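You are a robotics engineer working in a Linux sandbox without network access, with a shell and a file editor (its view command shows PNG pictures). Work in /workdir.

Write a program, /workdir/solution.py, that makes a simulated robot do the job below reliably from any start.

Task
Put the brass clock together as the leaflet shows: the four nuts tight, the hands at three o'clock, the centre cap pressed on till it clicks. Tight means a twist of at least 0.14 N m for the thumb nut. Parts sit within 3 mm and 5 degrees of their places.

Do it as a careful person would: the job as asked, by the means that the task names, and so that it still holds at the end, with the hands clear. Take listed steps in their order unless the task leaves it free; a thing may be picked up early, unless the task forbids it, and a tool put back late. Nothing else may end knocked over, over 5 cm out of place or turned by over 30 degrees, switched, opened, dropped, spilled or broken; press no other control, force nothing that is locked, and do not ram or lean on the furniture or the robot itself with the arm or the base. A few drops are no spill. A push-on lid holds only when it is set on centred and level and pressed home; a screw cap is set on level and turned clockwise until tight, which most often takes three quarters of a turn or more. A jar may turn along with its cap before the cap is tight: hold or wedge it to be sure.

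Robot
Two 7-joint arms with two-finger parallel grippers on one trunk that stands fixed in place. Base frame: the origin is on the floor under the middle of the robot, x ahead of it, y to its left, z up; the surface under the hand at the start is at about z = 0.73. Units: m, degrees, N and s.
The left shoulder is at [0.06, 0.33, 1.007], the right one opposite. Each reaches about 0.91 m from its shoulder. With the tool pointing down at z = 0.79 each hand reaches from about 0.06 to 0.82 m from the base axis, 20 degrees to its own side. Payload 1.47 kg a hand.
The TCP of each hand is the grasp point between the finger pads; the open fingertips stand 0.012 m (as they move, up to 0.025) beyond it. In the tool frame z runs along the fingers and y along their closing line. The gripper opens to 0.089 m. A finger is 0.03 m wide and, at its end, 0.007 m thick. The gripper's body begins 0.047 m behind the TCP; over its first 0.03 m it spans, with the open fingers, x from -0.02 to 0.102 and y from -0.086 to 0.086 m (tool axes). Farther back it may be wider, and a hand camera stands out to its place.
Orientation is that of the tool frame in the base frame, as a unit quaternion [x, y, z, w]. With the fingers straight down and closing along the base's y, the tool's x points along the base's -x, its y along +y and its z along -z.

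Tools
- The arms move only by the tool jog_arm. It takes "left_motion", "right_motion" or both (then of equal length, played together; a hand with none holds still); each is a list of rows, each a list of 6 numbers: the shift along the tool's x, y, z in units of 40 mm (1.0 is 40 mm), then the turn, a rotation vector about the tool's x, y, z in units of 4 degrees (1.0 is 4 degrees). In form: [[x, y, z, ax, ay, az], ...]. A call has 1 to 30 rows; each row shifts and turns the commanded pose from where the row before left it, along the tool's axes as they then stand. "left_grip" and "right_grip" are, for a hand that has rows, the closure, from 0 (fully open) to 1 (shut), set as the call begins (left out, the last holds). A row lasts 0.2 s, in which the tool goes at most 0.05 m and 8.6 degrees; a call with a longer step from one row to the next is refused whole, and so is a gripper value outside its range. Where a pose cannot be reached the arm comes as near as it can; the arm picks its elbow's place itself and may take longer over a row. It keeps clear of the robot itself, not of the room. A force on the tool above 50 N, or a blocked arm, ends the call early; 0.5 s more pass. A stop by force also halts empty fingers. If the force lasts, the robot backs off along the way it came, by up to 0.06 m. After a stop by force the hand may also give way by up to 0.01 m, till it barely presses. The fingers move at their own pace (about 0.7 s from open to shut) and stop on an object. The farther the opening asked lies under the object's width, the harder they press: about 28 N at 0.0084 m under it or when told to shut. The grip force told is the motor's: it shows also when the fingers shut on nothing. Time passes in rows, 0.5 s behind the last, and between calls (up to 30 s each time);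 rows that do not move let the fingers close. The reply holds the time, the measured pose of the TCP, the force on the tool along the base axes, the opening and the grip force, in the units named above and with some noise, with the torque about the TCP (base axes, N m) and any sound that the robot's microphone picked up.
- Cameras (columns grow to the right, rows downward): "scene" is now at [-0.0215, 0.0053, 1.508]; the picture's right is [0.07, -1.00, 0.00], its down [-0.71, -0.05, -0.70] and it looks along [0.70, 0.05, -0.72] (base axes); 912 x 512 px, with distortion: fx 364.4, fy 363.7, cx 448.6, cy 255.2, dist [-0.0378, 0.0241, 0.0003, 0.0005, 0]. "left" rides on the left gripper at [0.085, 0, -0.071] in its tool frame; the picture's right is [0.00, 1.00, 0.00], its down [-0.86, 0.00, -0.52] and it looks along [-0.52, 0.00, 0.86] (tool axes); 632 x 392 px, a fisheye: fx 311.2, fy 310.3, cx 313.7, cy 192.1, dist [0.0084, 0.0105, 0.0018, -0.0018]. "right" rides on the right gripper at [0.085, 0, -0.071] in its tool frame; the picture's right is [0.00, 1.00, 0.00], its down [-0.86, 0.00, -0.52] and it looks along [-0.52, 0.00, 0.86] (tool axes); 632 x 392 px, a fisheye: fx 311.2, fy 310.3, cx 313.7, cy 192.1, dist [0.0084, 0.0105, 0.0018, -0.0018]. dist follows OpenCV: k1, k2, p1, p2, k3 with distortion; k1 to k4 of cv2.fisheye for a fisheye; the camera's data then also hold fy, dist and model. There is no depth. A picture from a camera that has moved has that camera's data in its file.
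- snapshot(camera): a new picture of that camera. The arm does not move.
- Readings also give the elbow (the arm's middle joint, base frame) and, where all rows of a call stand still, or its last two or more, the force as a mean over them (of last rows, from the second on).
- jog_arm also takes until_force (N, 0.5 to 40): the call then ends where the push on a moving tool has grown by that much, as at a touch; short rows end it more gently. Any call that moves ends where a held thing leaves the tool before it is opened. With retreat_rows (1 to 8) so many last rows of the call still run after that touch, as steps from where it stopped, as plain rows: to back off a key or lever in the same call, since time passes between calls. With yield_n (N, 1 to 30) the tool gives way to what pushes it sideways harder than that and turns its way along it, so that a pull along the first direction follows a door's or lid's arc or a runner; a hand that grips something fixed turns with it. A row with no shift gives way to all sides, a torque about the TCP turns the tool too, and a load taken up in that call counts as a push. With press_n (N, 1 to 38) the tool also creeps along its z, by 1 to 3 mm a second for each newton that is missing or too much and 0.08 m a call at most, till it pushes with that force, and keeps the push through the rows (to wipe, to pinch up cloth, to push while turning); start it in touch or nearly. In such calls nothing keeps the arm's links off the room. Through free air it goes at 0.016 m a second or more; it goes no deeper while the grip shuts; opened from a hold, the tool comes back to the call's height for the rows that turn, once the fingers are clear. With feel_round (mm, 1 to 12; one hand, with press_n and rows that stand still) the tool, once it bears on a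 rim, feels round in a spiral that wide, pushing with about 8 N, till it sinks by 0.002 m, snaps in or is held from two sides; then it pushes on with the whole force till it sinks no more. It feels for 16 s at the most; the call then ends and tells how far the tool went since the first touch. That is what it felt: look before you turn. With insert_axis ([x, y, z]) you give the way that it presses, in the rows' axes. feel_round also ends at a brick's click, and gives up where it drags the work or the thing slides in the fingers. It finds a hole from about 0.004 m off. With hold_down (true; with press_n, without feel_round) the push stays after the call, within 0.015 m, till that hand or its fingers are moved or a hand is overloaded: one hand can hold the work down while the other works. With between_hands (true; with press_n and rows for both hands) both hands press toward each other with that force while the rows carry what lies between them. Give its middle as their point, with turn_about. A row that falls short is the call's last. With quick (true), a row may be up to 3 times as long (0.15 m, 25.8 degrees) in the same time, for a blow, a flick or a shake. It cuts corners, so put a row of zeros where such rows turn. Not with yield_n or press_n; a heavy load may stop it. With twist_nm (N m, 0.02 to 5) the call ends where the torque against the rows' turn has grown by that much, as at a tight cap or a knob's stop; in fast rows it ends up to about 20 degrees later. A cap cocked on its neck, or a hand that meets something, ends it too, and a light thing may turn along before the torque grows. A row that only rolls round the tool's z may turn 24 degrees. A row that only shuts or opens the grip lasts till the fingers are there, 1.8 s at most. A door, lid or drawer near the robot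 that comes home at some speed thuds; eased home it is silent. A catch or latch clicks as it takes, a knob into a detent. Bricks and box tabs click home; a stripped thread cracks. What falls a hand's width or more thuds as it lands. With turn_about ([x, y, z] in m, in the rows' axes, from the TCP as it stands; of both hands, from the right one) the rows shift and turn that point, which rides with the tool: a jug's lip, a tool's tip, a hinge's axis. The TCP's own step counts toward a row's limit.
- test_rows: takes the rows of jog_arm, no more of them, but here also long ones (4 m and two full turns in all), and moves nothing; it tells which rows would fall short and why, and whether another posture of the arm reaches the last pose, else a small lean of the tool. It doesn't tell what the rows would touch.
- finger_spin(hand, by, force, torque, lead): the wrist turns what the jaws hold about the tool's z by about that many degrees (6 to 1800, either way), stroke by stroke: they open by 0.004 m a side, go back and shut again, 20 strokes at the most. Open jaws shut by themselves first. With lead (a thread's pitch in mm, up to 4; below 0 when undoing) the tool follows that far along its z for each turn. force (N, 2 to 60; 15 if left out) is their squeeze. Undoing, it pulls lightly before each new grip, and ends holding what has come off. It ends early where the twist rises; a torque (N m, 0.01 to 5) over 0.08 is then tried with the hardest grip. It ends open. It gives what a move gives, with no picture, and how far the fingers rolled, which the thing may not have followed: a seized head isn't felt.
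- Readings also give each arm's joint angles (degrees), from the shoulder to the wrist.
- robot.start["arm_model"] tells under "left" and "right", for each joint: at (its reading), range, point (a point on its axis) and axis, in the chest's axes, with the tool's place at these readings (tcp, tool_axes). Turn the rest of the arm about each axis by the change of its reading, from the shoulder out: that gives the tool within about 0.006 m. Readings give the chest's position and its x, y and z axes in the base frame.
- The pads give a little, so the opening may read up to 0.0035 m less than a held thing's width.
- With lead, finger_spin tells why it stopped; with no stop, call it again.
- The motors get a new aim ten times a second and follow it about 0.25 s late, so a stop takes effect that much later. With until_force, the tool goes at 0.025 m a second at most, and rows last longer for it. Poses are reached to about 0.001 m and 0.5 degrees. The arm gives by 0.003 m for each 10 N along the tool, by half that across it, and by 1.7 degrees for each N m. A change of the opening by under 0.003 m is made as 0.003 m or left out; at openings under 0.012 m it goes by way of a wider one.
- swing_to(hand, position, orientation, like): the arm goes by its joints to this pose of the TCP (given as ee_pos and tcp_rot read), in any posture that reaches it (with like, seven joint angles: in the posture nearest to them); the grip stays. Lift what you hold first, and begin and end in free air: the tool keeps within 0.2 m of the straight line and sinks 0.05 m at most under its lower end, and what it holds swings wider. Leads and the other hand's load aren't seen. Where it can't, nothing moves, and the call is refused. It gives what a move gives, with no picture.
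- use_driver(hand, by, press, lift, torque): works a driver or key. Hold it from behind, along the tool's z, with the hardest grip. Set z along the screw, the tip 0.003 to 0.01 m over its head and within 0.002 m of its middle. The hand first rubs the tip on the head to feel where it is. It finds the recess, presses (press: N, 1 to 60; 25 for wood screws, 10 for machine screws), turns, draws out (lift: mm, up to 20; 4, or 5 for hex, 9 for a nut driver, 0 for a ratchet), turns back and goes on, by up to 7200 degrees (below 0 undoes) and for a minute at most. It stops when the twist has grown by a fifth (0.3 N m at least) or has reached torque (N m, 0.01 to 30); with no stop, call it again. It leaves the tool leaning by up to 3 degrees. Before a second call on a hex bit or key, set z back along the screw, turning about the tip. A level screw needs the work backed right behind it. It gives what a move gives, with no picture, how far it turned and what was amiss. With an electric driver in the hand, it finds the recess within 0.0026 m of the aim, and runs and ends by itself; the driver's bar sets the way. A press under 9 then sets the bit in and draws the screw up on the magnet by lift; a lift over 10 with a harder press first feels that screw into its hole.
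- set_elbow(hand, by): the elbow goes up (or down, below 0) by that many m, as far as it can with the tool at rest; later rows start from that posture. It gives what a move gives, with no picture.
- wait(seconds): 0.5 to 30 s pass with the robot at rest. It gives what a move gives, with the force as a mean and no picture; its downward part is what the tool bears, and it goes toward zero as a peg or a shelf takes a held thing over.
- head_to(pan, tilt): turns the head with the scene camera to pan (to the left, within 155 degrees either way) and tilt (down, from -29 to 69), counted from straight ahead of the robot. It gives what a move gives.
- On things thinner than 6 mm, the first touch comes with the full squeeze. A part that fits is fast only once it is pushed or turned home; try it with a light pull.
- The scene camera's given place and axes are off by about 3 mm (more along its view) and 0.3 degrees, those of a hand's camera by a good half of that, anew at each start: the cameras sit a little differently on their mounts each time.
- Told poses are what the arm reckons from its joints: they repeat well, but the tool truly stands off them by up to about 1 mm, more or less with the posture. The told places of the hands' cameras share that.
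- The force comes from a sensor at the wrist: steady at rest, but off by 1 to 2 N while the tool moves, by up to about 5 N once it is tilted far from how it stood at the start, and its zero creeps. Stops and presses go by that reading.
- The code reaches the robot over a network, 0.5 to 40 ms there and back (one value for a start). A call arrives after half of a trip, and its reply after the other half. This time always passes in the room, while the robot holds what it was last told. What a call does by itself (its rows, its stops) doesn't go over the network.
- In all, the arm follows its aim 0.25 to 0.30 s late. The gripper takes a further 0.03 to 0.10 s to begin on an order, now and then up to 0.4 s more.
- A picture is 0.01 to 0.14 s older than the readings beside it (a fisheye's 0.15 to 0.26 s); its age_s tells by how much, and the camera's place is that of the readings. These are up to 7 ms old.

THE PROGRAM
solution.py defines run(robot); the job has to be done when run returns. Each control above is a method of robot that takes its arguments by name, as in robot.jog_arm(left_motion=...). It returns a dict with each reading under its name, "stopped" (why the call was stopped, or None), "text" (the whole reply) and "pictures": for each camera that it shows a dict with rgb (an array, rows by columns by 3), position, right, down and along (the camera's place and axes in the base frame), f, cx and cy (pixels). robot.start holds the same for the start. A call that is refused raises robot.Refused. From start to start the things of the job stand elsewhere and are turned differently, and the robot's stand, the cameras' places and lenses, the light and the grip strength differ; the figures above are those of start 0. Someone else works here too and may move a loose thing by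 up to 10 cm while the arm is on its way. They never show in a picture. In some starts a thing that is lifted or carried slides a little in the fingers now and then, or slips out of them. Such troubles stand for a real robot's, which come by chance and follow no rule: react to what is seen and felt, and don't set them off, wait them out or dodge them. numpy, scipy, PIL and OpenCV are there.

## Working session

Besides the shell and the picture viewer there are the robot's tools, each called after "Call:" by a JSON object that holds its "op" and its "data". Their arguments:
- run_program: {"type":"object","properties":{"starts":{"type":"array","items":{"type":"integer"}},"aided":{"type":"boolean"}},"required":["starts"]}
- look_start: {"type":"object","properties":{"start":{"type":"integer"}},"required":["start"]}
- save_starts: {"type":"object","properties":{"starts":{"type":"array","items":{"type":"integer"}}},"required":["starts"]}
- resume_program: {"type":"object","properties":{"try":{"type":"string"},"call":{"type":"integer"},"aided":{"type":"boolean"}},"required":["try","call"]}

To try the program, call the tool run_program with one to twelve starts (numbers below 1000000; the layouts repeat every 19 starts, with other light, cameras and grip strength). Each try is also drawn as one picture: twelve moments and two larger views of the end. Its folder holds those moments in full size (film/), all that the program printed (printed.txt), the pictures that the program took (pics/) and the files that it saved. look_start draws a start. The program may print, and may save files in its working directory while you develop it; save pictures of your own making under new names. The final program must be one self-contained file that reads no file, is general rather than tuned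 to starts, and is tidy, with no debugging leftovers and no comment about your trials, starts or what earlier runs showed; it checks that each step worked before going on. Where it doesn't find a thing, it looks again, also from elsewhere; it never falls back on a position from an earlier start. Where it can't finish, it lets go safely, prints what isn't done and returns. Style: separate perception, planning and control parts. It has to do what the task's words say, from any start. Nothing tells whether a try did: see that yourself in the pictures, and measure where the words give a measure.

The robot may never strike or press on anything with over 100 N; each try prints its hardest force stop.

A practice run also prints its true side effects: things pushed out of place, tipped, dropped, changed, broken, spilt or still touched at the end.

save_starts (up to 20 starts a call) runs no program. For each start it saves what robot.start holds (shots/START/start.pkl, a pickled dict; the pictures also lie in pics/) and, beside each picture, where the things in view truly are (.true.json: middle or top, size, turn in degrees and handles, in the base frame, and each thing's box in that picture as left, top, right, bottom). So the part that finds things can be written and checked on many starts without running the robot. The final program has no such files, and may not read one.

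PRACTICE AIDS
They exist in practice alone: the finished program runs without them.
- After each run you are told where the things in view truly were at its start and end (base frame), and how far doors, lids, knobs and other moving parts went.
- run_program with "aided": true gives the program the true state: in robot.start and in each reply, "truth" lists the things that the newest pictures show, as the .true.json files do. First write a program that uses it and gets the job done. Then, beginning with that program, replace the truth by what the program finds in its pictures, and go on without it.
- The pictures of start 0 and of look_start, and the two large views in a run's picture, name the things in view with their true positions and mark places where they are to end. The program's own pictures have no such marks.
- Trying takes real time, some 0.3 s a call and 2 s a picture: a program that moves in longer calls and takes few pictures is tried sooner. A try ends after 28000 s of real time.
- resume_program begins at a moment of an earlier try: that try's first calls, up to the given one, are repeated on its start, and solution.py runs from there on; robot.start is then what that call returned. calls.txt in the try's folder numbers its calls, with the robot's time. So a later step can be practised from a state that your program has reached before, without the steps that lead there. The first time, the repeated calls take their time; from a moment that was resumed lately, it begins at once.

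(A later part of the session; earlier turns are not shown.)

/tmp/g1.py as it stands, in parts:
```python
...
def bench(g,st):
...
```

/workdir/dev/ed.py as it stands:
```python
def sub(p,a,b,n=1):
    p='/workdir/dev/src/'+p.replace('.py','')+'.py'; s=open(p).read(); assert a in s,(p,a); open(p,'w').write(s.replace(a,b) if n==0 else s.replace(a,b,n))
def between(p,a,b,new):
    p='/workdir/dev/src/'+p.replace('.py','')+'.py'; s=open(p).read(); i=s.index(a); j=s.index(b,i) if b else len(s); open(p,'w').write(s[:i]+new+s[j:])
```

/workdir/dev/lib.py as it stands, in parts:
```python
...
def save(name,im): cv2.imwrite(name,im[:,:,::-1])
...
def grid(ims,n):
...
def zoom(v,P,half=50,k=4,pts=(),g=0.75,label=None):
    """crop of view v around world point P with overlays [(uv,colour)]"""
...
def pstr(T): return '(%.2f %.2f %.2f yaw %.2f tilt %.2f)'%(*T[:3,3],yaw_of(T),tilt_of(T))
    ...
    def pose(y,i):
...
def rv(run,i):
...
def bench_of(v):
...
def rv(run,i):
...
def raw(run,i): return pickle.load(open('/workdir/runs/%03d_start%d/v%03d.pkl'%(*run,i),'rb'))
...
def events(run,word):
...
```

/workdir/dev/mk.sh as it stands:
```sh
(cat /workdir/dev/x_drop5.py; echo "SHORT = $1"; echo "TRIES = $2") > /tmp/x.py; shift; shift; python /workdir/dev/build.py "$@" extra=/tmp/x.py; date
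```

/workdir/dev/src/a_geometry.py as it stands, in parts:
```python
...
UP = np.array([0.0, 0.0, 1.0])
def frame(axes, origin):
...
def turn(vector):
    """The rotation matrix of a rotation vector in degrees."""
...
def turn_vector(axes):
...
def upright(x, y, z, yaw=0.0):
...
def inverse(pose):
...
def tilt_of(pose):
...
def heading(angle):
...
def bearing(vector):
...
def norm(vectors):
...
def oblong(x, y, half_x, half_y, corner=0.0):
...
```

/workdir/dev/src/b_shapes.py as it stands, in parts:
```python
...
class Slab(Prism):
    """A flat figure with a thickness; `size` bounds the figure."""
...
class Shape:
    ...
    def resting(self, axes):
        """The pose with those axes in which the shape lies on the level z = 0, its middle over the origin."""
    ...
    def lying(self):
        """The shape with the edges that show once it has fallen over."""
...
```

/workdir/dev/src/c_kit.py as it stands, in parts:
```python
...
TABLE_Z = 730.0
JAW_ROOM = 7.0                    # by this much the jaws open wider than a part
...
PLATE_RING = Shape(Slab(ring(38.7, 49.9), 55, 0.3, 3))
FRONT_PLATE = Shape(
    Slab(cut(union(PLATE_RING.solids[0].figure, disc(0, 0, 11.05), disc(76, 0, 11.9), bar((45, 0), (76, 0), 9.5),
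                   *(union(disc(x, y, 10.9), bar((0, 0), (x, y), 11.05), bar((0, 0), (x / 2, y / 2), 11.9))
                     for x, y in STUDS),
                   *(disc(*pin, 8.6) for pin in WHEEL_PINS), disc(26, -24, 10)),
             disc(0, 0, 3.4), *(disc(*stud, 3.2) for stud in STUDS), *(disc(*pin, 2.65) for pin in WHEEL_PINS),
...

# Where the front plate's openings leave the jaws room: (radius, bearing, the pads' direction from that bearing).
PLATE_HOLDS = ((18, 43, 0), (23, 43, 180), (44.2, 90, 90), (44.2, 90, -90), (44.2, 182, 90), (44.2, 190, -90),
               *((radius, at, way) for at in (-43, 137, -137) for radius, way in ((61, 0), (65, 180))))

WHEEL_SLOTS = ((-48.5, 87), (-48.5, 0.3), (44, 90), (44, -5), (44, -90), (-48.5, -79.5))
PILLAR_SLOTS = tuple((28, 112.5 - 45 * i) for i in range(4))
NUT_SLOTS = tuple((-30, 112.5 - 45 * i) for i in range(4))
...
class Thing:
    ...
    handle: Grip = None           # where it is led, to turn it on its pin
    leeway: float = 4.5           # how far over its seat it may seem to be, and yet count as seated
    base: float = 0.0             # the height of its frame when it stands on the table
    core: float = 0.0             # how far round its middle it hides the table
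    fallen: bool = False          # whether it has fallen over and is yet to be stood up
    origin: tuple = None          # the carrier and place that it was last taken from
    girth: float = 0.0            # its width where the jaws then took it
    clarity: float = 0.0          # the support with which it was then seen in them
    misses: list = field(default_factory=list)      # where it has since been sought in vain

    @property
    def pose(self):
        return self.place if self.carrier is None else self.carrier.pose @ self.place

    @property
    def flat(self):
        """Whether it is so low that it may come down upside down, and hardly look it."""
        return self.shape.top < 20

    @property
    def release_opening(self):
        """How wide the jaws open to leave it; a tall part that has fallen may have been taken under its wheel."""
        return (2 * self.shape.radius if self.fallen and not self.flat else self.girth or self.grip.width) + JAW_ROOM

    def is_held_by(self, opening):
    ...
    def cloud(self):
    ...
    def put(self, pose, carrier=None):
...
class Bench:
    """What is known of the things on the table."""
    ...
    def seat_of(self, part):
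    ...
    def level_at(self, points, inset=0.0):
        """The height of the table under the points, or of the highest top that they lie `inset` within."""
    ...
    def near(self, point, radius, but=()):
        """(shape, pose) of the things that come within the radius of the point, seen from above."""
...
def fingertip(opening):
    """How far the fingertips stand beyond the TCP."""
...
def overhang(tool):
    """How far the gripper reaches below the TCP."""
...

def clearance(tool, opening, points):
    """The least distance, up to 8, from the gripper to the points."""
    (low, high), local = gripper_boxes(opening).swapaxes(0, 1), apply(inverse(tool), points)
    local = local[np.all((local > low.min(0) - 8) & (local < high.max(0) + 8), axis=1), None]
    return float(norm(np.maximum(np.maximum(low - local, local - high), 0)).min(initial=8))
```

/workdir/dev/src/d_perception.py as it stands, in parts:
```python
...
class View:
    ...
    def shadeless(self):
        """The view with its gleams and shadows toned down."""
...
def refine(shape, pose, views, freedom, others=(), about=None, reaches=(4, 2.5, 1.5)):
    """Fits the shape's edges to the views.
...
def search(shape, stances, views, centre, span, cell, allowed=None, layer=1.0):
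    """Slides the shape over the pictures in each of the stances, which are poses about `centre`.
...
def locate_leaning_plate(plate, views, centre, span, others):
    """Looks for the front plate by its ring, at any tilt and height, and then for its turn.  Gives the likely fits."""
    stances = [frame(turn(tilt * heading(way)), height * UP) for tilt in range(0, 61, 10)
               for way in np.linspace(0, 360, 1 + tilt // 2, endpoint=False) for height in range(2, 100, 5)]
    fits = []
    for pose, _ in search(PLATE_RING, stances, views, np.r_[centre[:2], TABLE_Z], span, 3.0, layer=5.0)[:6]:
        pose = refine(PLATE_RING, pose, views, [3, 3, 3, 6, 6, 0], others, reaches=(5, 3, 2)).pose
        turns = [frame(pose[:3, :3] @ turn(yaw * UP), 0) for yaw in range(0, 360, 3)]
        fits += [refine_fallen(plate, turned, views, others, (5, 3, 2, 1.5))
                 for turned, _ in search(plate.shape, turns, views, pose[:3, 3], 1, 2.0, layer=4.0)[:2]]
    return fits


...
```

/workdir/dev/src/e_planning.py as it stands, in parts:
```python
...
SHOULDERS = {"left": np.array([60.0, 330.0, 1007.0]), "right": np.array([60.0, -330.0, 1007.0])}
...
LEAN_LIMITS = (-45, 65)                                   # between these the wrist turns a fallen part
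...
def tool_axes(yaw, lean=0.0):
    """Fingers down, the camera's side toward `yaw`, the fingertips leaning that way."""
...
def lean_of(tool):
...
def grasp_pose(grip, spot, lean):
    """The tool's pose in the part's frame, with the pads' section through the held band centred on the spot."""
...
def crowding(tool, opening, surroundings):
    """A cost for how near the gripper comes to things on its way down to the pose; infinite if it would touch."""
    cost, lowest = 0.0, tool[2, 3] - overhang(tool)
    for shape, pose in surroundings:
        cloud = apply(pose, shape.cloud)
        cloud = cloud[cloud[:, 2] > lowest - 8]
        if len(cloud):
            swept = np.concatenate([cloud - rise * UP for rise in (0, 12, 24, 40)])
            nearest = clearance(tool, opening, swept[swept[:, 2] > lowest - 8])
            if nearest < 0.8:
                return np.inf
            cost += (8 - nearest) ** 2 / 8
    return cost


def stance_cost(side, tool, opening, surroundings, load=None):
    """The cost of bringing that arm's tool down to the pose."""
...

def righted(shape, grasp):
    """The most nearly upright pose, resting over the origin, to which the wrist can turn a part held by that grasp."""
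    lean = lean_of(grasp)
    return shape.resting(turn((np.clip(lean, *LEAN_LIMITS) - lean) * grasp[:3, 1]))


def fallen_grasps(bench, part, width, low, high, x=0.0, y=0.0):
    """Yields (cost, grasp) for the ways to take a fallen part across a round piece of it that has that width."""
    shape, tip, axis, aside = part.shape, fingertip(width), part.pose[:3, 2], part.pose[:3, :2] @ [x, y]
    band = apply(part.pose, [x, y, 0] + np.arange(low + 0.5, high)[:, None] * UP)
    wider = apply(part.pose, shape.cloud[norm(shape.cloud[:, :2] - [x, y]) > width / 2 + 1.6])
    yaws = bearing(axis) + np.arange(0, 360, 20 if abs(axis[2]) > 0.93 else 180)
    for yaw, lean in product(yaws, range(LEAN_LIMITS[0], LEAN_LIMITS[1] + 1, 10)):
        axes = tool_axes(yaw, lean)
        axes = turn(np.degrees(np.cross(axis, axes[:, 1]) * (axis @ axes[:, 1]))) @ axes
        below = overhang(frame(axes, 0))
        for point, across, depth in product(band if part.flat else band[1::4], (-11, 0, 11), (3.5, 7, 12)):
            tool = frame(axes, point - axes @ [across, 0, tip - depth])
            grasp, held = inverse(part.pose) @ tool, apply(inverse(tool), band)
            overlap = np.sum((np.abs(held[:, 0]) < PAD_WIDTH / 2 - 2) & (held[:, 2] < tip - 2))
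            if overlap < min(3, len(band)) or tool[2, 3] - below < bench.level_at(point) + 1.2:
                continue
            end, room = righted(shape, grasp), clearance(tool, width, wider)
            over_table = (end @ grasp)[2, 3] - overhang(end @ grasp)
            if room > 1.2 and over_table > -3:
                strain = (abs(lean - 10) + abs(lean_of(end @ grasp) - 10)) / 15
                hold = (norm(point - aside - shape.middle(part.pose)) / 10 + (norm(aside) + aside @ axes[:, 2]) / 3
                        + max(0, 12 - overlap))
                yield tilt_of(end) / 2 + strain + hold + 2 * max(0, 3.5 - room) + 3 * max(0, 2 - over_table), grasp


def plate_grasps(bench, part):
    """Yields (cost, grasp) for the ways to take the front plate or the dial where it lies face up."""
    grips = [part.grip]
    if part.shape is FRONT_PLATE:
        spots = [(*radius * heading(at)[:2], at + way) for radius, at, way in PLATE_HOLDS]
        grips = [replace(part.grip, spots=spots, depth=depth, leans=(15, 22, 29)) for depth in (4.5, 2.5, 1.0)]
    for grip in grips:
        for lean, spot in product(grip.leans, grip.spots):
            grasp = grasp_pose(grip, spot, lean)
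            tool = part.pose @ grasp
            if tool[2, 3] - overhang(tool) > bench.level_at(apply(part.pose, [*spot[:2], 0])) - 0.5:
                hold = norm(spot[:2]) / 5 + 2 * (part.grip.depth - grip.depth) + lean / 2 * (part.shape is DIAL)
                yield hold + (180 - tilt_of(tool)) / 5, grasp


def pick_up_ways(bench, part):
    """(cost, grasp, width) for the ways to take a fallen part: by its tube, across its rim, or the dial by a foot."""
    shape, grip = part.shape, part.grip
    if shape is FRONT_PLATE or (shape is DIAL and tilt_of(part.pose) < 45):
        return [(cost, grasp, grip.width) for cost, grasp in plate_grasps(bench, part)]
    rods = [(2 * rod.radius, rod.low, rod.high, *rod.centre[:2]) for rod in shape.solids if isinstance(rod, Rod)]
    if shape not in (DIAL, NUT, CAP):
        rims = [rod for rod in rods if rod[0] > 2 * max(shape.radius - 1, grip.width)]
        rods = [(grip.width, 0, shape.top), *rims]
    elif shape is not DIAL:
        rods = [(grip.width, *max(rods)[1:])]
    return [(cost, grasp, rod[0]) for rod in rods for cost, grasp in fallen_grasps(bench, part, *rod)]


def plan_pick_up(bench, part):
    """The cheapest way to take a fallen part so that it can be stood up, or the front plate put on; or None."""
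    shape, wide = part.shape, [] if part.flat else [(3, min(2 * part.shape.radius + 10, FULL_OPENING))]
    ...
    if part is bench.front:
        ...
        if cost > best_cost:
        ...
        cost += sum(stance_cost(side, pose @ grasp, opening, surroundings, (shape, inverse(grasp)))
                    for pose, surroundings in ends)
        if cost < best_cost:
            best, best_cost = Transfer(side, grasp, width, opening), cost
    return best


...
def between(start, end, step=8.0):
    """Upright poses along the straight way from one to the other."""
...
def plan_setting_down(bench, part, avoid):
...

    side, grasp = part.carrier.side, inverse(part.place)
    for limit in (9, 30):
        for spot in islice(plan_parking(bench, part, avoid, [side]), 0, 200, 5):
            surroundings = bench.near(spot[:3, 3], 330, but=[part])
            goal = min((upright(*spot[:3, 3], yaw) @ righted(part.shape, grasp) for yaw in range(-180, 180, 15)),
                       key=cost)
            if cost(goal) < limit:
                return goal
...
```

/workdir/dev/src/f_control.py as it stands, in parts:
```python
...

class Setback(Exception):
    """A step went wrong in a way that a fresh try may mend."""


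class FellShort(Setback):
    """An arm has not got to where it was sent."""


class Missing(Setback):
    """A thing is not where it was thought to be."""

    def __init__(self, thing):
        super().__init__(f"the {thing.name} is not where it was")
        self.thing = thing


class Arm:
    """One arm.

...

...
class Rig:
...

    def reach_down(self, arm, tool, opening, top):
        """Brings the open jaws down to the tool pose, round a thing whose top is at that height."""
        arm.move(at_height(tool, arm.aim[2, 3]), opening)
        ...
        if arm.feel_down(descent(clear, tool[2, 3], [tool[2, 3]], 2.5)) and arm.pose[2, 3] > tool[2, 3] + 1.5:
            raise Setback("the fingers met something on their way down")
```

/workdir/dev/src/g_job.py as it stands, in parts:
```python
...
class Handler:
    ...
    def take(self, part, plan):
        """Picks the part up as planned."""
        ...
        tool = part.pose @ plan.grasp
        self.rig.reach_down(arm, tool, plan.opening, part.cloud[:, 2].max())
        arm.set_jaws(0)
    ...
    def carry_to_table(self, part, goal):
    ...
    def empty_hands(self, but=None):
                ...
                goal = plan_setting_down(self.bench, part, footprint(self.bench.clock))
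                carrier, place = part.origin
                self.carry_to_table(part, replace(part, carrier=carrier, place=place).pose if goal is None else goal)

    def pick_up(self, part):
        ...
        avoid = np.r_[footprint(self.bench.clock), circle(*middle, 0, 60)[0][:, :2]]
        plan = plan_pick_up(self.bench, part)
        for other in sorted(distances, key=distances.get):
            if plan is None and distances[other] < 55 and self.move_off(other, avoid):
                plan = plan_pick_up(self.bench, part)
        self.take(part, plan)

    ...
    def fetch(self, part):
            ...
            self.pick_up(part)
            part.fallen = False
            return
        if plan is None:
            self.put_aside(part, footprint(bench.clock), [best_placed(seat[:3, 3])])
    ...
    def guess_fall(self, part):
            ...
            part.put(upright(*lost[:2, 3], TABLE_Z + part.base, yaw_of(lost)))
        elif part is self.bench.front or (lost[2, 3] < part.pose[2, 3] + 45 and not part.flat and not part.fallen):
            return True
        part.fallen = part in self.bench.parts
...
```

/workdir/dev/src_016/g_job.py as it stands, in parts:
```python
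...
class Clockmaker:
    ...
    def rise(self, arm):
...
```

```bash
cd /workdir; cat > /tmp/t.py <<'EOF'
exec(open('/workdir/dev/lib.py').read())
ims=[]
for i in (74,75,76,87,88,89):
    v=rv((37,205),i); P=raw((37,205),75 if i<80 else 88)['poses']['front plate']
    ims.append(zoom(v,P[:3,3],170,1.3,label=str(i)))
save('/tmp/a.png',grid(ims,3))
for i in (75,88):
    b=bench_of(rv((37,205),i)); f=b.front
    seat=b.seat_of(f)
    for h in PLATE_HOLDS:
        spot=(*h[0]*heading(h[1])[:2],h[1]+h[2]); out=[]
        for depth in (4.5,1):
          for lean in (15,29,40):
            g=grasp_pose(replace(f.grip,depth=depth),spot,lean)
            c=[min(stance_cost(s,p@g,16.6,sur,(f.shape,inverse(g))) for s in SHOULDERS) for p,sur in ((f.pose,b.near(f.pose[:3,3],200)),(seat,b.near(seat[:3,3],130,but=[f])))]
            out.append('%.0f/%.0f'%tuple(c))
        print(i,h,out)
EOF
python /tmp/t.py; grep -A1 -E "^(430|431|486) " runs/037_start205/log.txt | cut -c1-900
```

```text
75 (18, 43, 0) ['inf/1', 'inf/1', 'inf/1', 'inf/0', 'inf/1', 'inf/1']
75 (23, 43, 180) ['inf/5', 'inf/inf', 'inf/inf', 'inf/5', 'inf/inf', 'inf/inf']
75 (44.2, 90, 90) ['inf/inf', 'inf/inf', 'inf/inf', 'inf/inf', 'inf/inf', 'inf/inf']
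75 (44.2, 90, -90) ['inf/4', 'inf/1', 'inf/1', 'inf/2', 'inf/1', 'inf/1']
75 (44.2, 182, 90) ['inf/6', '6/3', 'inf/2', '9/4', '5/2', 'inf/2']
75 (44.2, 190, -90) ['inf/7', '7/2', '7/2', '8/4', '6/2', '6/2']
75 (61, -43, 0) ['inf/3', 'inf/1', 'inf/1', 'inf/2', 'inf/1', 'inf/1']
75 (65, -43, 180) ['inf/5', 'inf/inf', 'inf/inf', 'inf/4', 'inf/inf', 'inf/inf']
75 (61, 137, 0) ['inf/5', 'inf/3', 'inf/3', 'inf/4', 'inf/3', 'inf/3']
75 (65, 137, 180) ['inf/1', 'inf/1', 'inf/1', 'inf/1', 'inf/1', 'inf/1']
75 (61, -137, 0) ['inf/6', 'inf/4', 'inf/4', 'inf/5', 'inf/4', 'inf/4']
75 (65, -137, 180) ['inf/1', '4/0', '4/0', '5/0', '4/0', '4/0']
88 (18, 43, 0) ['inf/1', 'inf/1', 'inf/1', 'inf/0', 'inf/1', 'inf/1']
88 (23, 43, 180) ['inf/5', 'inf/inf', 'inf/inf', 'inf/5', 'inf/inf', 'inf/inf']
88 (44.2, 90, 90) ['inf/inf', 'inf/inf', 'inf/inf', 'inf/inf', 'inf/inf', 'inf/inf']
88 (44.2, 90, -90) ['inf/4', 'inf/1', 'inf/1', 'inf/2', 'inf/1', 'inf/1']
88 (44.2, 182, 90) ['inf/6', '7/3', '6/2', '9/4', '6/2', '5/2']
88 (44.2, 190, -90) ['inf/7', '7/2', '6/2', '8/4', '6/2', '6/2']
88 (61, -43, 0) ['inf/3', '6/1', '4/1', '6/2', '6/1', '4/1']
88 (65, -43, 180) ['inf/5', 'inf/inf', 'inf/inf', 'inf/4', 'inf/inf', 'inf/inf']
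88 (61, 137, 0) ['inf/5', 'inf/3', 'inf/3', 'inf/4', 'inf/3', 'inf/3']
88 (65, 137, 180) ['inf/1', 'inf/1', 'inf/1', '10/1', '9/1', '10/1']
88 (61, -137, 0) ['inf/6', 'inf/4', 'inf/4', 'inf/5', 'inf/4', 'inf/4']
88 (65, -137, 180) ['inf/1', '4/0', '4/0', '5/0', '4/0', '4/0']
430 jog_arm {'right_motion': 12}
   time_s: 672.0 | left_ee_pos: [0.4998, 0.3599, 0.9597] | left_tcp_rot: [1.0, 0.0, 0.001, 0.001] | left_force: [-0.2, 0.4, 0.1] | left_wrist_torque: [-0.05, -0.03, 0.0] | left_grip_width: 0.0884 | left_gripper_force: 0.1 | left_joint angles: [-5.7, -5.0, 1.7, 123.7, 0.3, 61.2, -4.1] | right_ee_pos: [0.6228, -0.1134, 0.8499] | right_tcp_rot: [0.894, 0.388, 0.139, -0.175] | right_force: [2.6, 2.0, -3.6] | right_wrist_torque: [-0.02, -0.16, -0.17] | right_grip_width: 0.0116 | right_gripper_force: 27.7 | right_joint angles: [31.7, 27.2, -18.4, 106.3, 46.9, 43.4, -64.4]
431 jog_arm {'right_motion': 6}
   time_s: 673.5 | left_ee_pos: [0.4998, 0.3599, 0.9597] | left_tcp_rot: [1.0, 0.0, 0.001, 0.001] | left_force: [-0.2, 0.4, -0.1] | left_wrist_torque: [-0.06, -0.04, 0.0] | left_grip_width: 0.0884 | left_gripper_force: 0.1 | left_joint angles: [-5.7, -5.0, 1.7, 123.7, 0.3, 61.2, -4.1] | right_ee_pos: [0.6043, -0.0475, 0.8781] | right_tcp_rot: [0.921, 0.304, 0.227, -0.092] | right_force: [-0.4, -0.7, 0.0] | right_wrist_torque: [0.07, -0.06, 0.02] | right_grip_width: 0.0 | right_gripper_force: 23.0 | right_joint angles: [48.6, 21.1, -21.4, 116.6, 39.5, 19.4, -41.0] | stopped in row 5 (right hand): the held thing left the tool; the commanded pose is now the measured one
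--
486 jog_arm {'right_motion': 12}
   time_s: 789.1 | left_ee_pos: [0.5002, 0.3599, 0.9602] | left_tcp_rot: [1.0, -0.001, 0.0, -0.002] | left_force: [-0.1, 0.6, -0.5] | left_wrist_torque: [-0.09, -0.01, 0.0] | left_grip_width: 0.0884 | left_gripper_force: 0.1 | left_joint angles: [-0.6, -4.9, -3.2, 123.6, -0.5, 61.3, -3.6] | right_ee_pos: [0.6966, -0.1124, 0.7986] | right_tcp_rot: [0.92, -0.378, 0.094, 0.033] | right_force: [-0.7, -0.7, 0.4] | right_wrist_torque: [0.11, -0.11, 0.04] | right_grip_width: 0.0 | right_gripper_force: 21.4 | right_joint angles: [57.6, 64.3, -58.0, 75.7, 46.8, 60.4, 44.2] | stopped in row 7 (right hand): the held thing left the tool; the commanded pose is now the measured one
```

View /tmp/a.png

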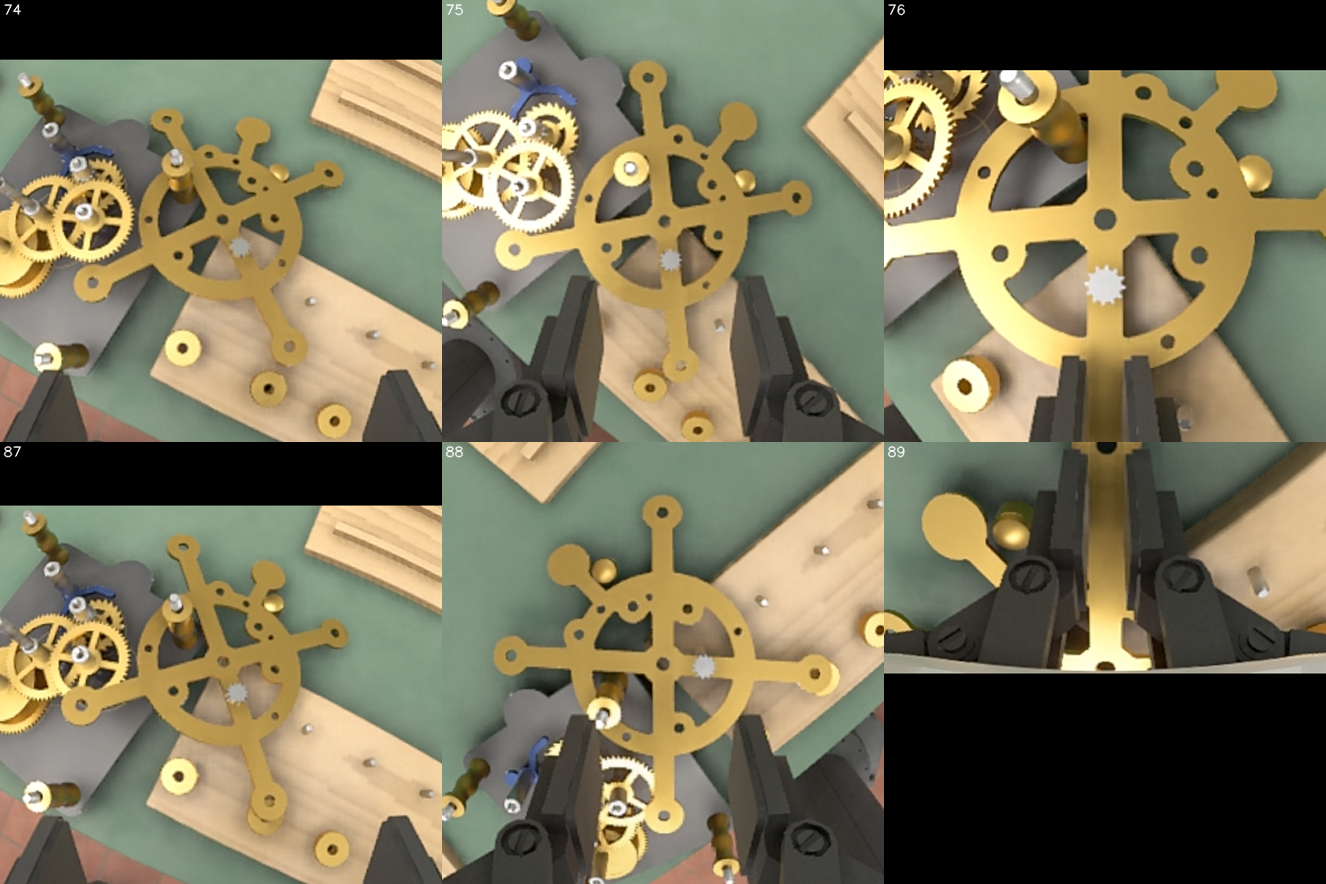

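```bash
cd /workdir; cat > /tmp/e.py <<'EOF'
exec(open('/workdir/dev/ed.py').read())
between('c_kit.py','PLATE_HOLDS = ','\nWHEEL_SLOTS','''PLATE_HOLDS = ((16.8, 43, 0), (23, 43, 180), (17, -137, 0), (21, -137, 180),
               (44.2, 90, 90), (44.2, 90, -90), (44.2, 182, 90), (44.2, 190, -90), (44.2, 258, -90))
''')
sub('e_planning.py','leans=(15, 22, 29)) for depth in (4.5, 2.5, 1.0)]','leans=(22, 29, 35)) for depth in (4.5, 2.5, 1.0)]')
sub('c_kit.py','''    misses: list = field(default_factory=list)      # where it has since been sought in vain
''','''    misses: list = field(default_factory=list)      # where it has since been sought in vain
    reaches: list = field(default_factory=list)     # the tool poses with which it has been reached for where it fell
''')
sub('e_planning.py','''                    for pose, surroundings in ends)
''','''                    for pose, surroundings in ends)
        changes = [inverse(earlier) @ part.pose @ grasp for earlier in part.reaches]
        cost += 4 * sum(norm(change[:3, 3]) < 12 and norm(turn_vector(change)) < 16 for change in changes)
''')
sub('g_job.py','''                plan = plan_pick_up(self.bench, part)
        self.take(part, plan)
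''','''                plan = plan_pick_up(self.bench, part)
        if plan is not None:
            part.reaches.append(part.pose @ plan.grasp)
        self.take(part, plan)
''')
sub('g_job.py','''        elif part is self.bench.front or (lost[2, 3] < part.pose[2, 3] + 45 and not part.flat and not part.fallen):
''','''        elif lost[2, 3] < part.pose[2, 3] + 45 and not part.flat and not part.fallen:
''')
between('f_control.py','class Setback(','class Arm:','''class Setback(Exception):
    """A step went wrong in a way that a fresh try may mend; if `thing` is given, once that has been found anew."""

    def __init__(self, message, thing=None):
        super().__init__(message)
        self.thing = thing


class FellShort(Setback):
    """An arm has not got to where it was sent."""


class Missing(Setback):
    def __init__(self, thing):
        super().__init__(f"the {thing.name} is not where it was", thing)


''')
sub('f_control.py','''    def reach_down(self, arm, tool, opening, top):
        """Brings the open jaws down to the tool pose, round a thing whose top is at that height."""''','''    def reach_down(self, arm, tool, opening, top, loose=None):
        """Brings the open jaws down to the tool pose, round a thing whose top is at that height: `loose`, if it is."""''')
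sub('f_control.py','''on their way down")''','''on their way down", loose)''')
sub('g_job.py','''plan.opening, part.cloud[:, 2].max())''','''plan.opening, part.cloud[:, 2].max(), part if part.fallen else None)''')
EOF
python /tmp/e.py; cat > /tmp/t.py <<'EOF'
exec(open('/workdir/dev/lib.py').read())
b=Bench(); f=b.front
ribs=Shape(*(Slab(oblong(x,0,4,45),50,-8,0,"",2.0) for x in (27,-32)))
for h in PLATE_HOLDS:
    spot=(*h[0]*heading(h[1])[:2],h[1]+h[2])
    print(h,[round(clearance(grasp_pose(f.grip,spot,l),18.6,ribs.cloud),1) for l in (25,29,33)],[round(clearance(grasp_pose(f.grip,spot,l),16.6,FRONT_PLATE.cloud),1) for l in (22,29,35)])
for i in (75,88):
    b=bench_of(rv((37,205),i)); f=b.front; f.fallen=True
    p=plan_pick_up(b,f); print(p.side,pstr(p.grasp),p.opening)
EOF
python /tmp/t.py
```

```text
(16.8, 43, 0) [0.0, 0.0, 0.0] [1.9, 2.3, 2.3]
(23, 43, 180) [0.0, 0.0, 0.0] [2.0, 2.3, 2.3]
(17, -137, 0) [1.5, 1.7, 1.9] [1.9, 2.0, 2.0]
(21, -137, 180) [0.0, 0.0, 0.0] [1.3, 2.0, 2.0]
(44.2, 90, 90) [8.0, 8.0, 8.0] [1.2, 1.8, 2.1]
(44.2, 90, -90) [8.0, 8.0, 8.0] [1.3, 1.9, 2.1]
(44.2, 182, 90) [0.0, 0.0, 0.0] [1.1, 1.8, 2.1]
(44.2, 190, -90) [0.0, 0.0, 0.0] [1.2, 1.8, 2.1]
(44.2, 258, -90) [7.8, 8.0, 8.0] [1.1, 1.8, 2.2]
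right (-16.83 -15.69 26.49 yaw -137.00 tilt 151.00) 21.6
right (-15.55 -14.50 26.17 yaw -137.00 tilt 158.00) 21.6
```

```bash
cd /workdir; cat > /tmp/e.py <<'EOF'
exec(open('/workdir/dev/ed.py').read())
sub('g_job.py','''            part.fallen = False
            return
''','''            part.fallen = False
            return self.rig.rise(part.carrier, pace=5.0)
''')
EOF
python /tmp/e.py; sh dev/mk.sh '{"front plate": [(55,-80), (40,-35), (14,-10)]}' 7 from=032_start205:set_the_anchor_straight until=front_plate
```

```text
resume: try 032_start205 call 356
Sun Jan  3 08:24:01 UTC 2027
```

Call:
{"op": "resume_program", "data": {"try": "032_start205", "call": 356, "aided": true}}

```text
start 205: the program ran to its end; ended at 1073 s after 256 calls; force stops 0; side effects: none; picture: runs/038_start205/film.png
truly, at the start (base frame, m): clock back plate middle [0.793, 0.053, 0.783], turned -89.0 degrees; spring barrel middle [0.753, 0.381, 0.767], turned -112.0 degrees; escape wheel middle [0.633, 0.334, 0.767], turned -112.0 degrees; clock anchor middle [0.666, 0.414, 0.767], turned -112.0 degrees; large clock wheel middle [0.717, 0.294, 0.767], turned -112.0 degrees; medium clock wheel middle [0.684, 0.215, 0.767], turned -112.0 degrees; hour wheel middle [0.602, 0.26, 0.752], turned -112.0 degrees; clock pillar middle [0.639, -0.084, 0.767], turned -93.0 degrees; clock pillar middle [0.636, -0.129, 0.767], turned -93.0 degrees; clock pillar middle [0.634, -0.174, 0.767], turned -93.0 degrees; clock pillar middle [0.632, -0.219, 0.767], turned -93.0 degrees; hour hand middle [0.61, -0.267, 0.748], turned -93.0 degrees; minute hand middle [0.614, -0.309, 0.748], turned -93.0 degrees; clock front plate middle [0.827, -0.14, 0.752], turned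 -88.0 degrees; clock dial middle [0.876, -0.31, 0.739], turned -87.0 degrees; thumb nut middle [0.581, -0.082, 0.75], turned -93.0 degrees
truly, at the end (base frame, m): clock back plate middle [0.623, 0.036, 0.783], turned -98.0 degrees; spring barrel middle [0.588, 0.059, 0.769], turned -138.0 degrees; escape wheel middle [0.647, 0.022, 0.769], turned -136.0 degrees; clock anchor middle [0.66, 0.05, 0.769], turned -124.0 degrees; large clock wheel middle [0.616, 0.036, 0.769], turned -134.0 degrees; medium clock wheel middle [0.624, 0.005, 0.769], turned -162.0 degrees; hour wheel middle [0.602, 0.26, 0.752], turned -112.0 degrees; clock pillar middle [0.685, 0.085, 0.769], turned -91.0 degrees; clock pillar middle [0.668, -0.03, 0.769], turned -127.0 degrees; clock pillar middle [0.563, 0.103, 0.769], turned -77.0 degrees; clock pillar middle [0.545, -0.012, 0.769], turned -76.0 degrees; hour hand middle [0.61, -0.267, 0.748], turned -93.0 degrees; minute hand middle [0.614, -0.309, 0.748], turned -93.0 degrees; clock front plate middle [0.692, -0.01, 0.773], turned -108.0 degrees; clock dial middle [0.876, -0.31, 0.739], turned -87.0 degrees; thumb nut middle [0.58, -0.081, 0.75], turned -95.0 degrees
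Setback: dropped for the test
Setback: dropped for the test
Setback: the front plate is not where it was
Setback: the front plate is not where it was
Setback: the front plate is not where it was
Setback: the front plate is not where it was
Setback: the front plate is not where it was
Not done: put on the front plate
```

```bash
cd /workdir; d=$(ls -d runs/* | tail -1); echo $d; grep -v "SWUNG\|  clock\|in hand" $d/notes.txt | cut -c1-170
```

```text
runs/038_start205
c360 v61 take front plate right yaw 45 lean 29 (818.90 -140.38 747.94 yaw 2.14) s0.96 n560 [-2.19 1.05 -0.06]
c368 v62   gripped w 11.3 off [0.23 -0.81 0.01] F [-0.50 -0.10 0.60] (818.41 -139.66 747.87 yaw 2.23) s0.81 n326 moved [-0.48 0.72 -0.13]
c375 v63 DROP front plate (65.09 -72.97 105.48 yaw 0.00) [([668.0, -59.0, 755.0], -83.0, 15)]
c375 v63 SETBACK dropped for the test
c377 v63 LOST front plate (671.18 -44.21 851.83 yaw -7.14 tilt 0.2)
c396 v68 find front plate (657.07 -57.34 748.00 yaw 4.35) s0.28 n560 was (671.18 -44.21 748.00 yaw -7.14)
c409 v71   examined front plate (659.80 -60.26 753.44 yaw 7.64 tilt 14.7) s0.90 n1601 middle [660.77 -60.55 757.31] heading -17
c418 v74   examined front plate (659.74 -60.48 753.11 yaw 7.66 tilt 14.7) s0.90 n1606 middle [660.71 -60.77 756.98] heading -16
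c418 v74   found front plate (659.74 -60.48 753.11 yaw 7.66 tilt 14.7)
c421 v75 take front plate right yaw 46 lean 16 (659.88 -60.38 753.23 yaw 7.63 tilt 14.5) s0.98 n544 [0.14 0.10 0.11]
c429 v76   gripped w 11.3 off [-0.25 0.11 -0.30] F [0.20 -0.50 0.30] (659.77 -60.36 753.00 yaw 7.65 tilt 14.5) s0.86 n434 moved [-0.11 0.02 -0.12]
c437 v77 DROP front plate (44.46 -29.87 130.86 yaw -0.00) [([692.0, -10.0, 773.0], -108.0, 24)]
c437 v77 SETBACK dropped for the test
c439 v77 LOST front plate (655.96 1.68 876.51 yaw -7.53 tilt 0.1)
c459 v82 find front plate (696.05 -10.18 748.00 yaw 77.17) s0.33 n550 was (655.96 1.68 748.00 yaw -7.53)
c468 v85   examined front plate (529.34 -78.60 753.00 yaw 121.92 tilt 60.2) s0.27 n1077 middle [525.87 -78.60 754.99] heading 180
c468 v85 SETBACK the front plate is not where it was
c486 v89 find front plate (698.34 5.54 748.00 yaw 146.68) s0.35 n555 was (655.96 1.68 748.00 yaw -7.53)
c495 v92   examined front plate (538.11 -67.56 762.59 yaw -152.09 tilt 60.0) s0.25 n1121 middle [534.65 -67.56 764.59] heading -180
c495 v92 SETBACK the front plate is not where it was
c513 v96 find front plate (706.40 -109.82 748.00 yaw 86.13) s0.21 n550 was (655.96 1.68 748.00 yaw -7.53)
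c524 v99   examined front plate (604.00 -159.19 810.68 yaw -91.45 tilt 50.8) s0.39 n946 middle [607.09 -159.34 813.20] heading -3
c537 v102   examined front plate (578.26 -151.41 798.04 yaw -86.92 tilt 60.6) s0.10 n1324 middle [574.90 -150.51 800.01] heading 165
c537 v102 SETBACK the front plate is not where it was
c557 v106 find front plate (694.54 -11.78 748.00 yaw -9.05) s0.37 n556 was (655.96 1.68 748.00 yaw -7.53)
c568 v109   examined front plate (821.61 -198.30 736.81 yaw -179.96 tilt 54.3) s0.25 n975 middle [821.73 -201.55 739.14] heading -88
c568 v109 SETBACK the front plate is not where it was
c588 v113 find front plate (820.98 -112.14 748.00 yaw -80.89) s0.35 n531 was (655.96 1.68 748.00 yaw -7.53)
c599 v116   examined front plate (863.27 -134.48 752.00 yaw 175.07 tilt 61.7) s0.33 n842 middle [866.79 -134.34 753.89] heading 2
c608 v119   examined front plate (872.19 -138.57 735.53 yaw 176.74 tilt 60.2) s0.25 n1320 middle [875.66 -138.42 737.51] heading 2
c608 v119 SETBACK the front plate is not where it was
c612 v119 END ['put on the front plate']
```

```bash
cd /workdir; cat > /tmp/t.py <<'EOF'
exec(open('/workdir/dev/lib.py').read())
import time
ims=[]
for run,i in (((38,205),85),((38,205),92),((38,205),71),((37,205),84),((36,205),71)):
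    views=[rv(run,j).shadeless() for j in (i-2,i-1,i)]; b=bench_of(views[-1]); c=b.front.pose[:3,3]
    if not ims: ims=[zoom(v,[685,-10,770],170,1.3) for v in views]
    stances = [frame(turn(tilt * heading(way)), height * UP) for tilt in range(0, 61, 10)
               for way in np.linspace(0, 360, 1 + tilt // 2, endpoint=False) for height in range(2, 100, 5)]
    t=time.time(); r=search(PLATE_RING, stances, views, np.r_[c[:2], TABLE_Z], 150, 3.0, layer=5.0)
    print(run,i,'%.1fs'%(time.time()-t))
    for tl in range(0,61,10):
        p,s=next(e for e in r if round(tilt_of(e[0]))==tl); print('   ',pstr(p),'%.2f'%s)
save('/tmp/a.png',grid(ims,3))
EOF
python /tmp/t.py
```

```text
(38, 205) 85 4.8s
    (685.96 -7.32 772.00 yaw 0.00 tilt 0.00) 0.33
    (685.96 -7.32 772.00 yaw 0.00 tilt 10.00) 0.38
    (685.96 -7.32 772.00 yaw 0.00 tilt 20.00) 0.44
    (685.96 -7.32 772.00 yaw 0.00 tilt 30.00) 0.43
    (598.96 -115.32 807.00 yaw 0.00 tilt 40.00) 0.38
    (535.96 -91.32 747.00 yaw 0.00 tilt 50.00) 0.42
    (538.96 64.68 827.00 yaw 0.00 tilt 60.00) 0.56
(38, 205) 92 5.1s
    (685.96 -7.32 772.00 yaw 0.00 tilt 0.00) 0.33
    (685.96 -7.32 772.00 yaw 0.00 tilt 10.00) 0.38
    (685.96 -7.32 772.00 yaw 0.00 tilt 20.00) 0.44
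    (685.96 -7.32 772.00 yaw 0.00 tilt 30.00) 0.43
    (598.96 46.68 747.00 yaw 0.00 tilt 40.00) 0.38
    (577.96 -109.32 772.00 yaw 0.00 tilt 50.00) 0.41
    (538.96 64.68 827.00 yaw 0.00 tilt 60.00) 0.57
(38, 205) 71 4.9s
    (659.18 -59.21 757.00 yaw 0.00 tilt 0.00) 0.46
    (659.18 -59.21 752.00 yaw 0.00 tilt 10.00) 0.51
    (659.18 -59.21 752.00 yaw 0.00 tilt 20.00) 0.53
    (656.18 -59.21 747.00 yaw 0.00 tilt 30.00) 0.41
    (698.18 -140.21 762.00 yaw 0.00 tilt 40.00) 0.39
    (692.18 -140.21 767.00 yaw 0.00 tilt 50.00) 0.39
    (536.18 -62.21 757.00 yaw 0.00 tilt 60.00) 0.44
(37, 205) 84 4.9s
    (650.83 -63.70 762.00 yaw 0.00 tilt 0.00) 0.44
    (650.83 -66.70 757.00 yaw 0.00 tilt 10.00) 0.47
    (650.83 -66.70 757.00 yaw 0.00 tilt 20.00) 0.49
    (650.83 -66.70 752.00 yaw 0.00 tilt 30.00) 0.40
    (770.83 -108.70 822.00 yaw 0.00 tilt 40.00) 0.42
    (770.83 -105.70 827.00 yaw 0.00 tilt 50.00) 0.41
    (758.83 -120.70 732.00 yaw 0.00 tilt 60.00) 0.42
(36, 205) 71 5.0s
    (725.60 -49.21 752.00 yaw 0.00 tilt 0.00) 0.57
    (728.60 -49.21 752.00 yaw 0.00 tilt 10.00) 0.58
    (728.60 -49.21 752.00 yaw 0.00 tilt 20.00) 0.51
    (722.60 -49.21 742.00 yaw 0.00 tilt 30.00) 0.42
    (788.60 -118.21 817.00 yaw 0.00 tilt 40.00) 0.40
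    (797.60 -118.21 817.00 yaw 0.00 tilt 50.00) 0.39
    (788.60 -136.21 762.00 yaw 0.00 tilt 60.00) 0.42
```

View /tmp/a.png

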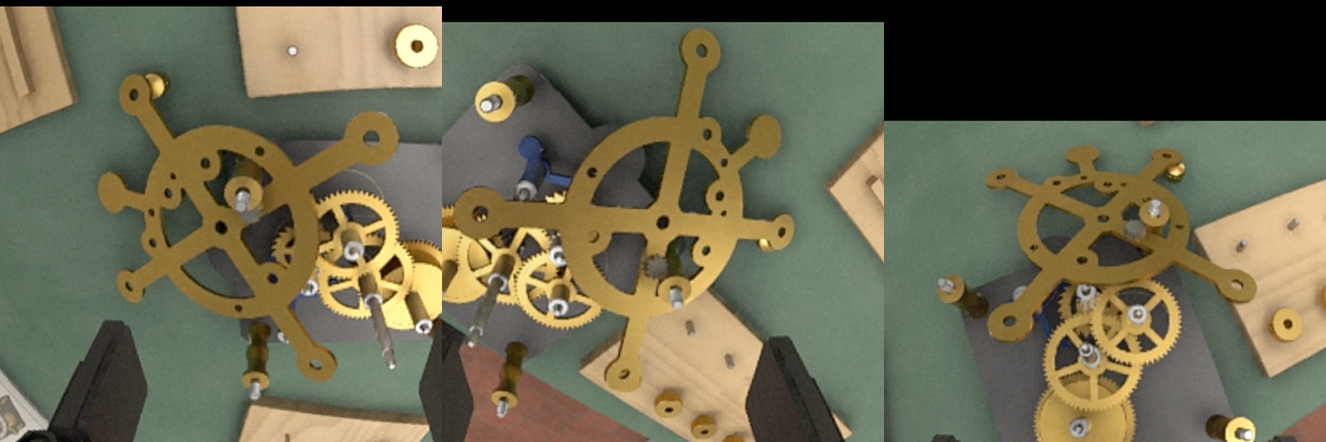

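```bash
cd /workdir; cat > /tmp/e.py <<'EOF'
exec(open('/workdir/dev/ed.py').read())
between('d_perception.py','''    stances = [frame(turn(tilt * heading(way))''','''        pose = refine(PLATE_RING''','''    stances = [frame(turn(tilt * heading(way)), height * UP) for tilt in range(0, 61, 10)
               for way in np.linspace(0, 360, 1 + tilt // 2, endpoint=False) for height in range(2, 100, 5)]
    rings, fits = search(PLATE_RING, stances, views, np.r_[centre[:2], TABLE_Z], min(span, 90), 3.0, layer=5.0), []
    for pose in {round(tilt_of(pose)): pose for pose, _ in reversed(rings)}.values():
''')
between('e_planning.py','def righted(','def fallen_grasps','''def lowest_point(tool):
    return tool[2, 3] - overhang(tool)


def righted(shape, grasp, lying):
    """The most nearly upright pose, resting over the origin, to which the wrist can turn a part held by that grasp.

    Where the grasp allows no such turn, the part keeps the tilt of the pose `lying`.
    """
    lean = lean_of(grasp)
    end = shape.resting(turn((np.clip(lean, *LEAN_LIMITS) - lean) * grasp[:3, 1]))
    return end if abs(grasp[2, 1]) < 0.5 and lowest_point(end @ grasp) > -4 else shape.resting(lying[:3, :3])


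''')
between('e_planning.py','''            end, room = righted(shape, grasp)''','def plate_grasps','''            end, room = righted(shape, grasp, part.pose), clearance(tool, width, wider)
            over_table = lowest_point(end @ grasp)
            if room > 1.2 and over_table > -3:
                strain = (abs(lean - 10) + abs(lean_of(end @ grasp) - 10)) / 15
                hold = (norm(point - aside - shape.middle(part.pose)) / 10 + (norm(aside) + aside @ axes[:, 2]) / 3
                        + max(0, 12 - overlap))
                yield tilt_of(end) / 2 + strain + hold + 2 * max(0, 3.5 - room) + 3 * max(0, 2 - over_table), grasp


def endwise_grasps(bench, part):
    """Yields (cost, grasp) for the ways to take a part on its side by its ends, which serve only to move it."""
    axis, middle = part.pose[:3, 2], part.shape.middle(part.pose)
    for side, lean, across in product((-90, 90), range(-30, 46, 15), (-9, 0, 9)):
        axes = tool_axes(bearing(axis) + side, lean)
        axes = turn(np.degrees(np.cross(axes[:, 1], axis)) * np.sign(axis @ axes[:, 1])) @ axes
        tool = frame(axes, middle - axes @ [across, 0, fingertip(part.shape.top) - 4])
        if abs(axis[2]) < 0.4 and lowest_point(tool) > bench.level_at(middle) + 1.2:
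            yield 70 + abs(lean) / 15 + abs(across) / 5, inverse(part.pose) @ tool


''')
sub('e_planning.py','if tool[2, 3] - overhang(tool) > bench.level_at(apply','if lowest_point(tool) > bench.level_at(apply')
sub('e_planning.py','''    return [(cost, grasp, rod[0]) for rod in rods for cost, grasp in fallen_grasps(bench, part, *rod)]
''','''    return ([(cost, grasp, rod[0]) for rod in rods for cost, grasp in fallen_grasps(bench, part, *rod)]
            + [(cost, grasp, shape.top) for cost, grasp in endwise_grasps(bench, part) if not part.keyed])
''')
sub('e_planning.py','''            goal = min((upright(*spot[:3, 3], yaw) @ righted(part.shape, grasp) for yaw in range(-180, 180, 15)),
                       key=cost)
''','''            goal = min((upright(*spot[:3, 3], yaw) @ stance for yaw in range(-180, 180, 15)), key=cost)
''')
sub('e_planning.py','''    side, grasp = part.carrier.side, inverse(part.place)
''','''    side, grasp = part.carrier.side, inverse(part.place)
    stance = righted(part.shape, grasp, part.former_pose)
''')
sub('e_planning.py','''def lowest_point(tool):
    return tool[2, 3] - overhang(tool)


''','')
sub('e_planning.py','cost, lowest = 0.0, tool[2, 3] - overhang(tool)','cost, lowest = 0.0, lowest_point(tool)')
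sub('c_kit.py','''def clearance(''','''def lowest_point(tool):
    return tool[2, 3] - overhang(tool)


def clearance(''')
sub('c_kit.py','''    @property
    def flat(self):''','''    @property
    def former_pose(self):
        """Where it was last taken from."""
        return replace(self, carrier=self.origin[0], place=self.origin[1]).pose

    @property
    def flat(self):''')
sub('c_kit.py','''        return (2 * self.shape.radius if self.fallen and not self.flat else self.girth or self.grip.width) + JAW_ROOM
''','''        return max(self.girth or self.grip.width, 2 * self.shape.radius * (self.fallen and not self.flat)) + JAW_ROOM
''')
sub('g_job.py','''                carrier, place = part.origin
                self.carry_to_table(part, replace(part, carrier=carrier, place=place).pose if goal is None else goal)
''','''                self.carry_to_table(part, part.former_pose if goal is None else goal)
''')
EOF
python /tmp/e.py; grep -n "DROP nut\|found nut" runs/034_start205/notes.txt | cut -c1-150; cat > /tmp/t.py <<'EOF'
exec(open('/workdir/dev/lib.py').read())
import time
for run,i in (((38,205),85),((38,205),71),((37,205),84),((36,205),71)):
    views=[rv(run,j).shadeless() for j in (i-2,i-1,i)]; b=bench_of(views[-1]); c=b.front.pose[:3,3]; t=time.time()
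    f=max(locate_leaning_plate(b.front,views,c,150,b.near(c,250,but=[b.front,b.stand])),key=lambda f:f.support)
    b.front.put(f.pose); p=plan_pick_up(b,b.front)
    print(run,i,pstr(f.pose),f.support,'%.0fs'%(time.time()-t),p and (p.side,pstr(p.grasp)))
ims=[]
for name in ('nut 1','nut 2'):
    i,txt=events((34,205),'found '+name)[0]; v=rv((34,205),i+1); b=bench_of(v); n=b.named[name]; n.fallen=True; t=time.time()
    p=plan_pick_up(b,n); print(txt,pstr(inverse(b.clock.pose)@n.pose),'%.0fs'%(time.time()-t),p and (p.side,p.width,p.opening,pstr(n.pose@p.grasp)))
    ims+=[zoom(rv((34,205),j),n.shape.middle(n.pose),70,2.5) for j in (i-2,i-1,i)]
save('/tmp/a.png',grid(ims,3))
EOF
python /tmp/t.py
```

```text
4:c407 v68 DROP nut 1 (47.54 24.98 71.64 yaw 13.17 tilt 2.4) [([614.0, -309.0, 748.0], -93.0, 0), ([692.0, 64.0, 752.0], -54.0, 180)]
10:c447 v79   found nut 1 (692.32 63.67 759.17 yaw 129.00 tilt 179.0)
15:c483 v89   found nut 1 (692.24 63.75 758.94 yaw 161.39 tilt 178.8)
24:c561 v109   found nut 1 (799.91 -170.78 740.72 yaw -177.47 tilt 96.1)
30:c584 v112 DROP nut 2 (37.64 -92.45 72.01 yaw 1.57 tilt 4.1) [([614.0, -309.0, 748.0], -93.0, 0), ([692.0, 64.0, 752.0], -54.0, 180)]
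38:c628 v123   found nut 2 (645.31 -54.57 740.13 yaw 43.02 tilt 87.7)
47:c672 v133   found nut 2 (645.14 -54.66 740.19 yaw 42.77 tilt 87.7)
64:c760 v153   found nut 2 (644.95 -55.27 740.63 yaw 45.00 tilt 91.8)
71:c783 v156 DROP nut 3 (-57.18 29.62 71.05 yaw 13.96 tilt 2.2) [([614.0, -309.0, 748.0], -93.0, 0), ([692.0, 64.0, 752.0], -54.0, 180)]
85:c869 v177   found nut 3 (692.40 63.71 759.60 yaw 4.29 tilt 178.6)
102:c976 v200 DROP nut 4 (-53.22 -88.31 72.16 yaw 26.09 tilt 3.4) [([614.0, -309.0, 748.0], -93.0, 0), ([692.0, 64.0, 752.0], -54.0, 180)]
112:c1024 v211   found nut 4 (521.41 -70.86 743.03 yaw 18.85 tilt 178.9)
125:c1084 v223   found nut 4 (721.87 -207.22 730.00 yaw -160.00)
137:c1141 v236   found nut 4 (704.21 -172.14 743.00 yaw -23.83 tilt 179.2)
148:c1196 v248   found nut 4 (711.95 -265.68 730.00 yaw 19.87)
(38, 205) 85 (684.24 -8.03 771.93 yaw -16.64 tilt 24.53) 0.8893805309734514 14s ('right', '(10.82 10.09 26.49 yaw -137.00 tilt 151.00)')
(38, 205) 71 (659.81 -60.26 753.44 yaw 7.66 tilt 14.71) 0.8988132417239225 14s ('right', '(-15.55 -14.50 26.17 yaw -137.00 tilt 158.00)')
(37, 205) 84 (650.71 -67.87 758.42 yaw -1.62 tilt 17.22) 0.8771929824561403 14s ('right', '(-15.55 -14.50 26.17 yaw -137.00 tilt 158.00)')
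(36, 205) 71 (727.43 -49.20 753.46 yaw 7.68 tilt 9.10) 0.8730255164034022 14s ('right', '(10.82 10.09 26.49 yaw -137.00 tilt 151.00)')
found nut 1 (692.32 63.67 759.17 yaw 129.00 tilt 179.0) (71.79 37.58 13.17 yaw 136.81 tilt 179.05) 7s None
found nut 2 (645.31 -54.57 740.13 yaw 43.02 tilt 87.7) (41.27 -85.95 -5.87 yaw 50.82 tilt 87.73) 2s None
```

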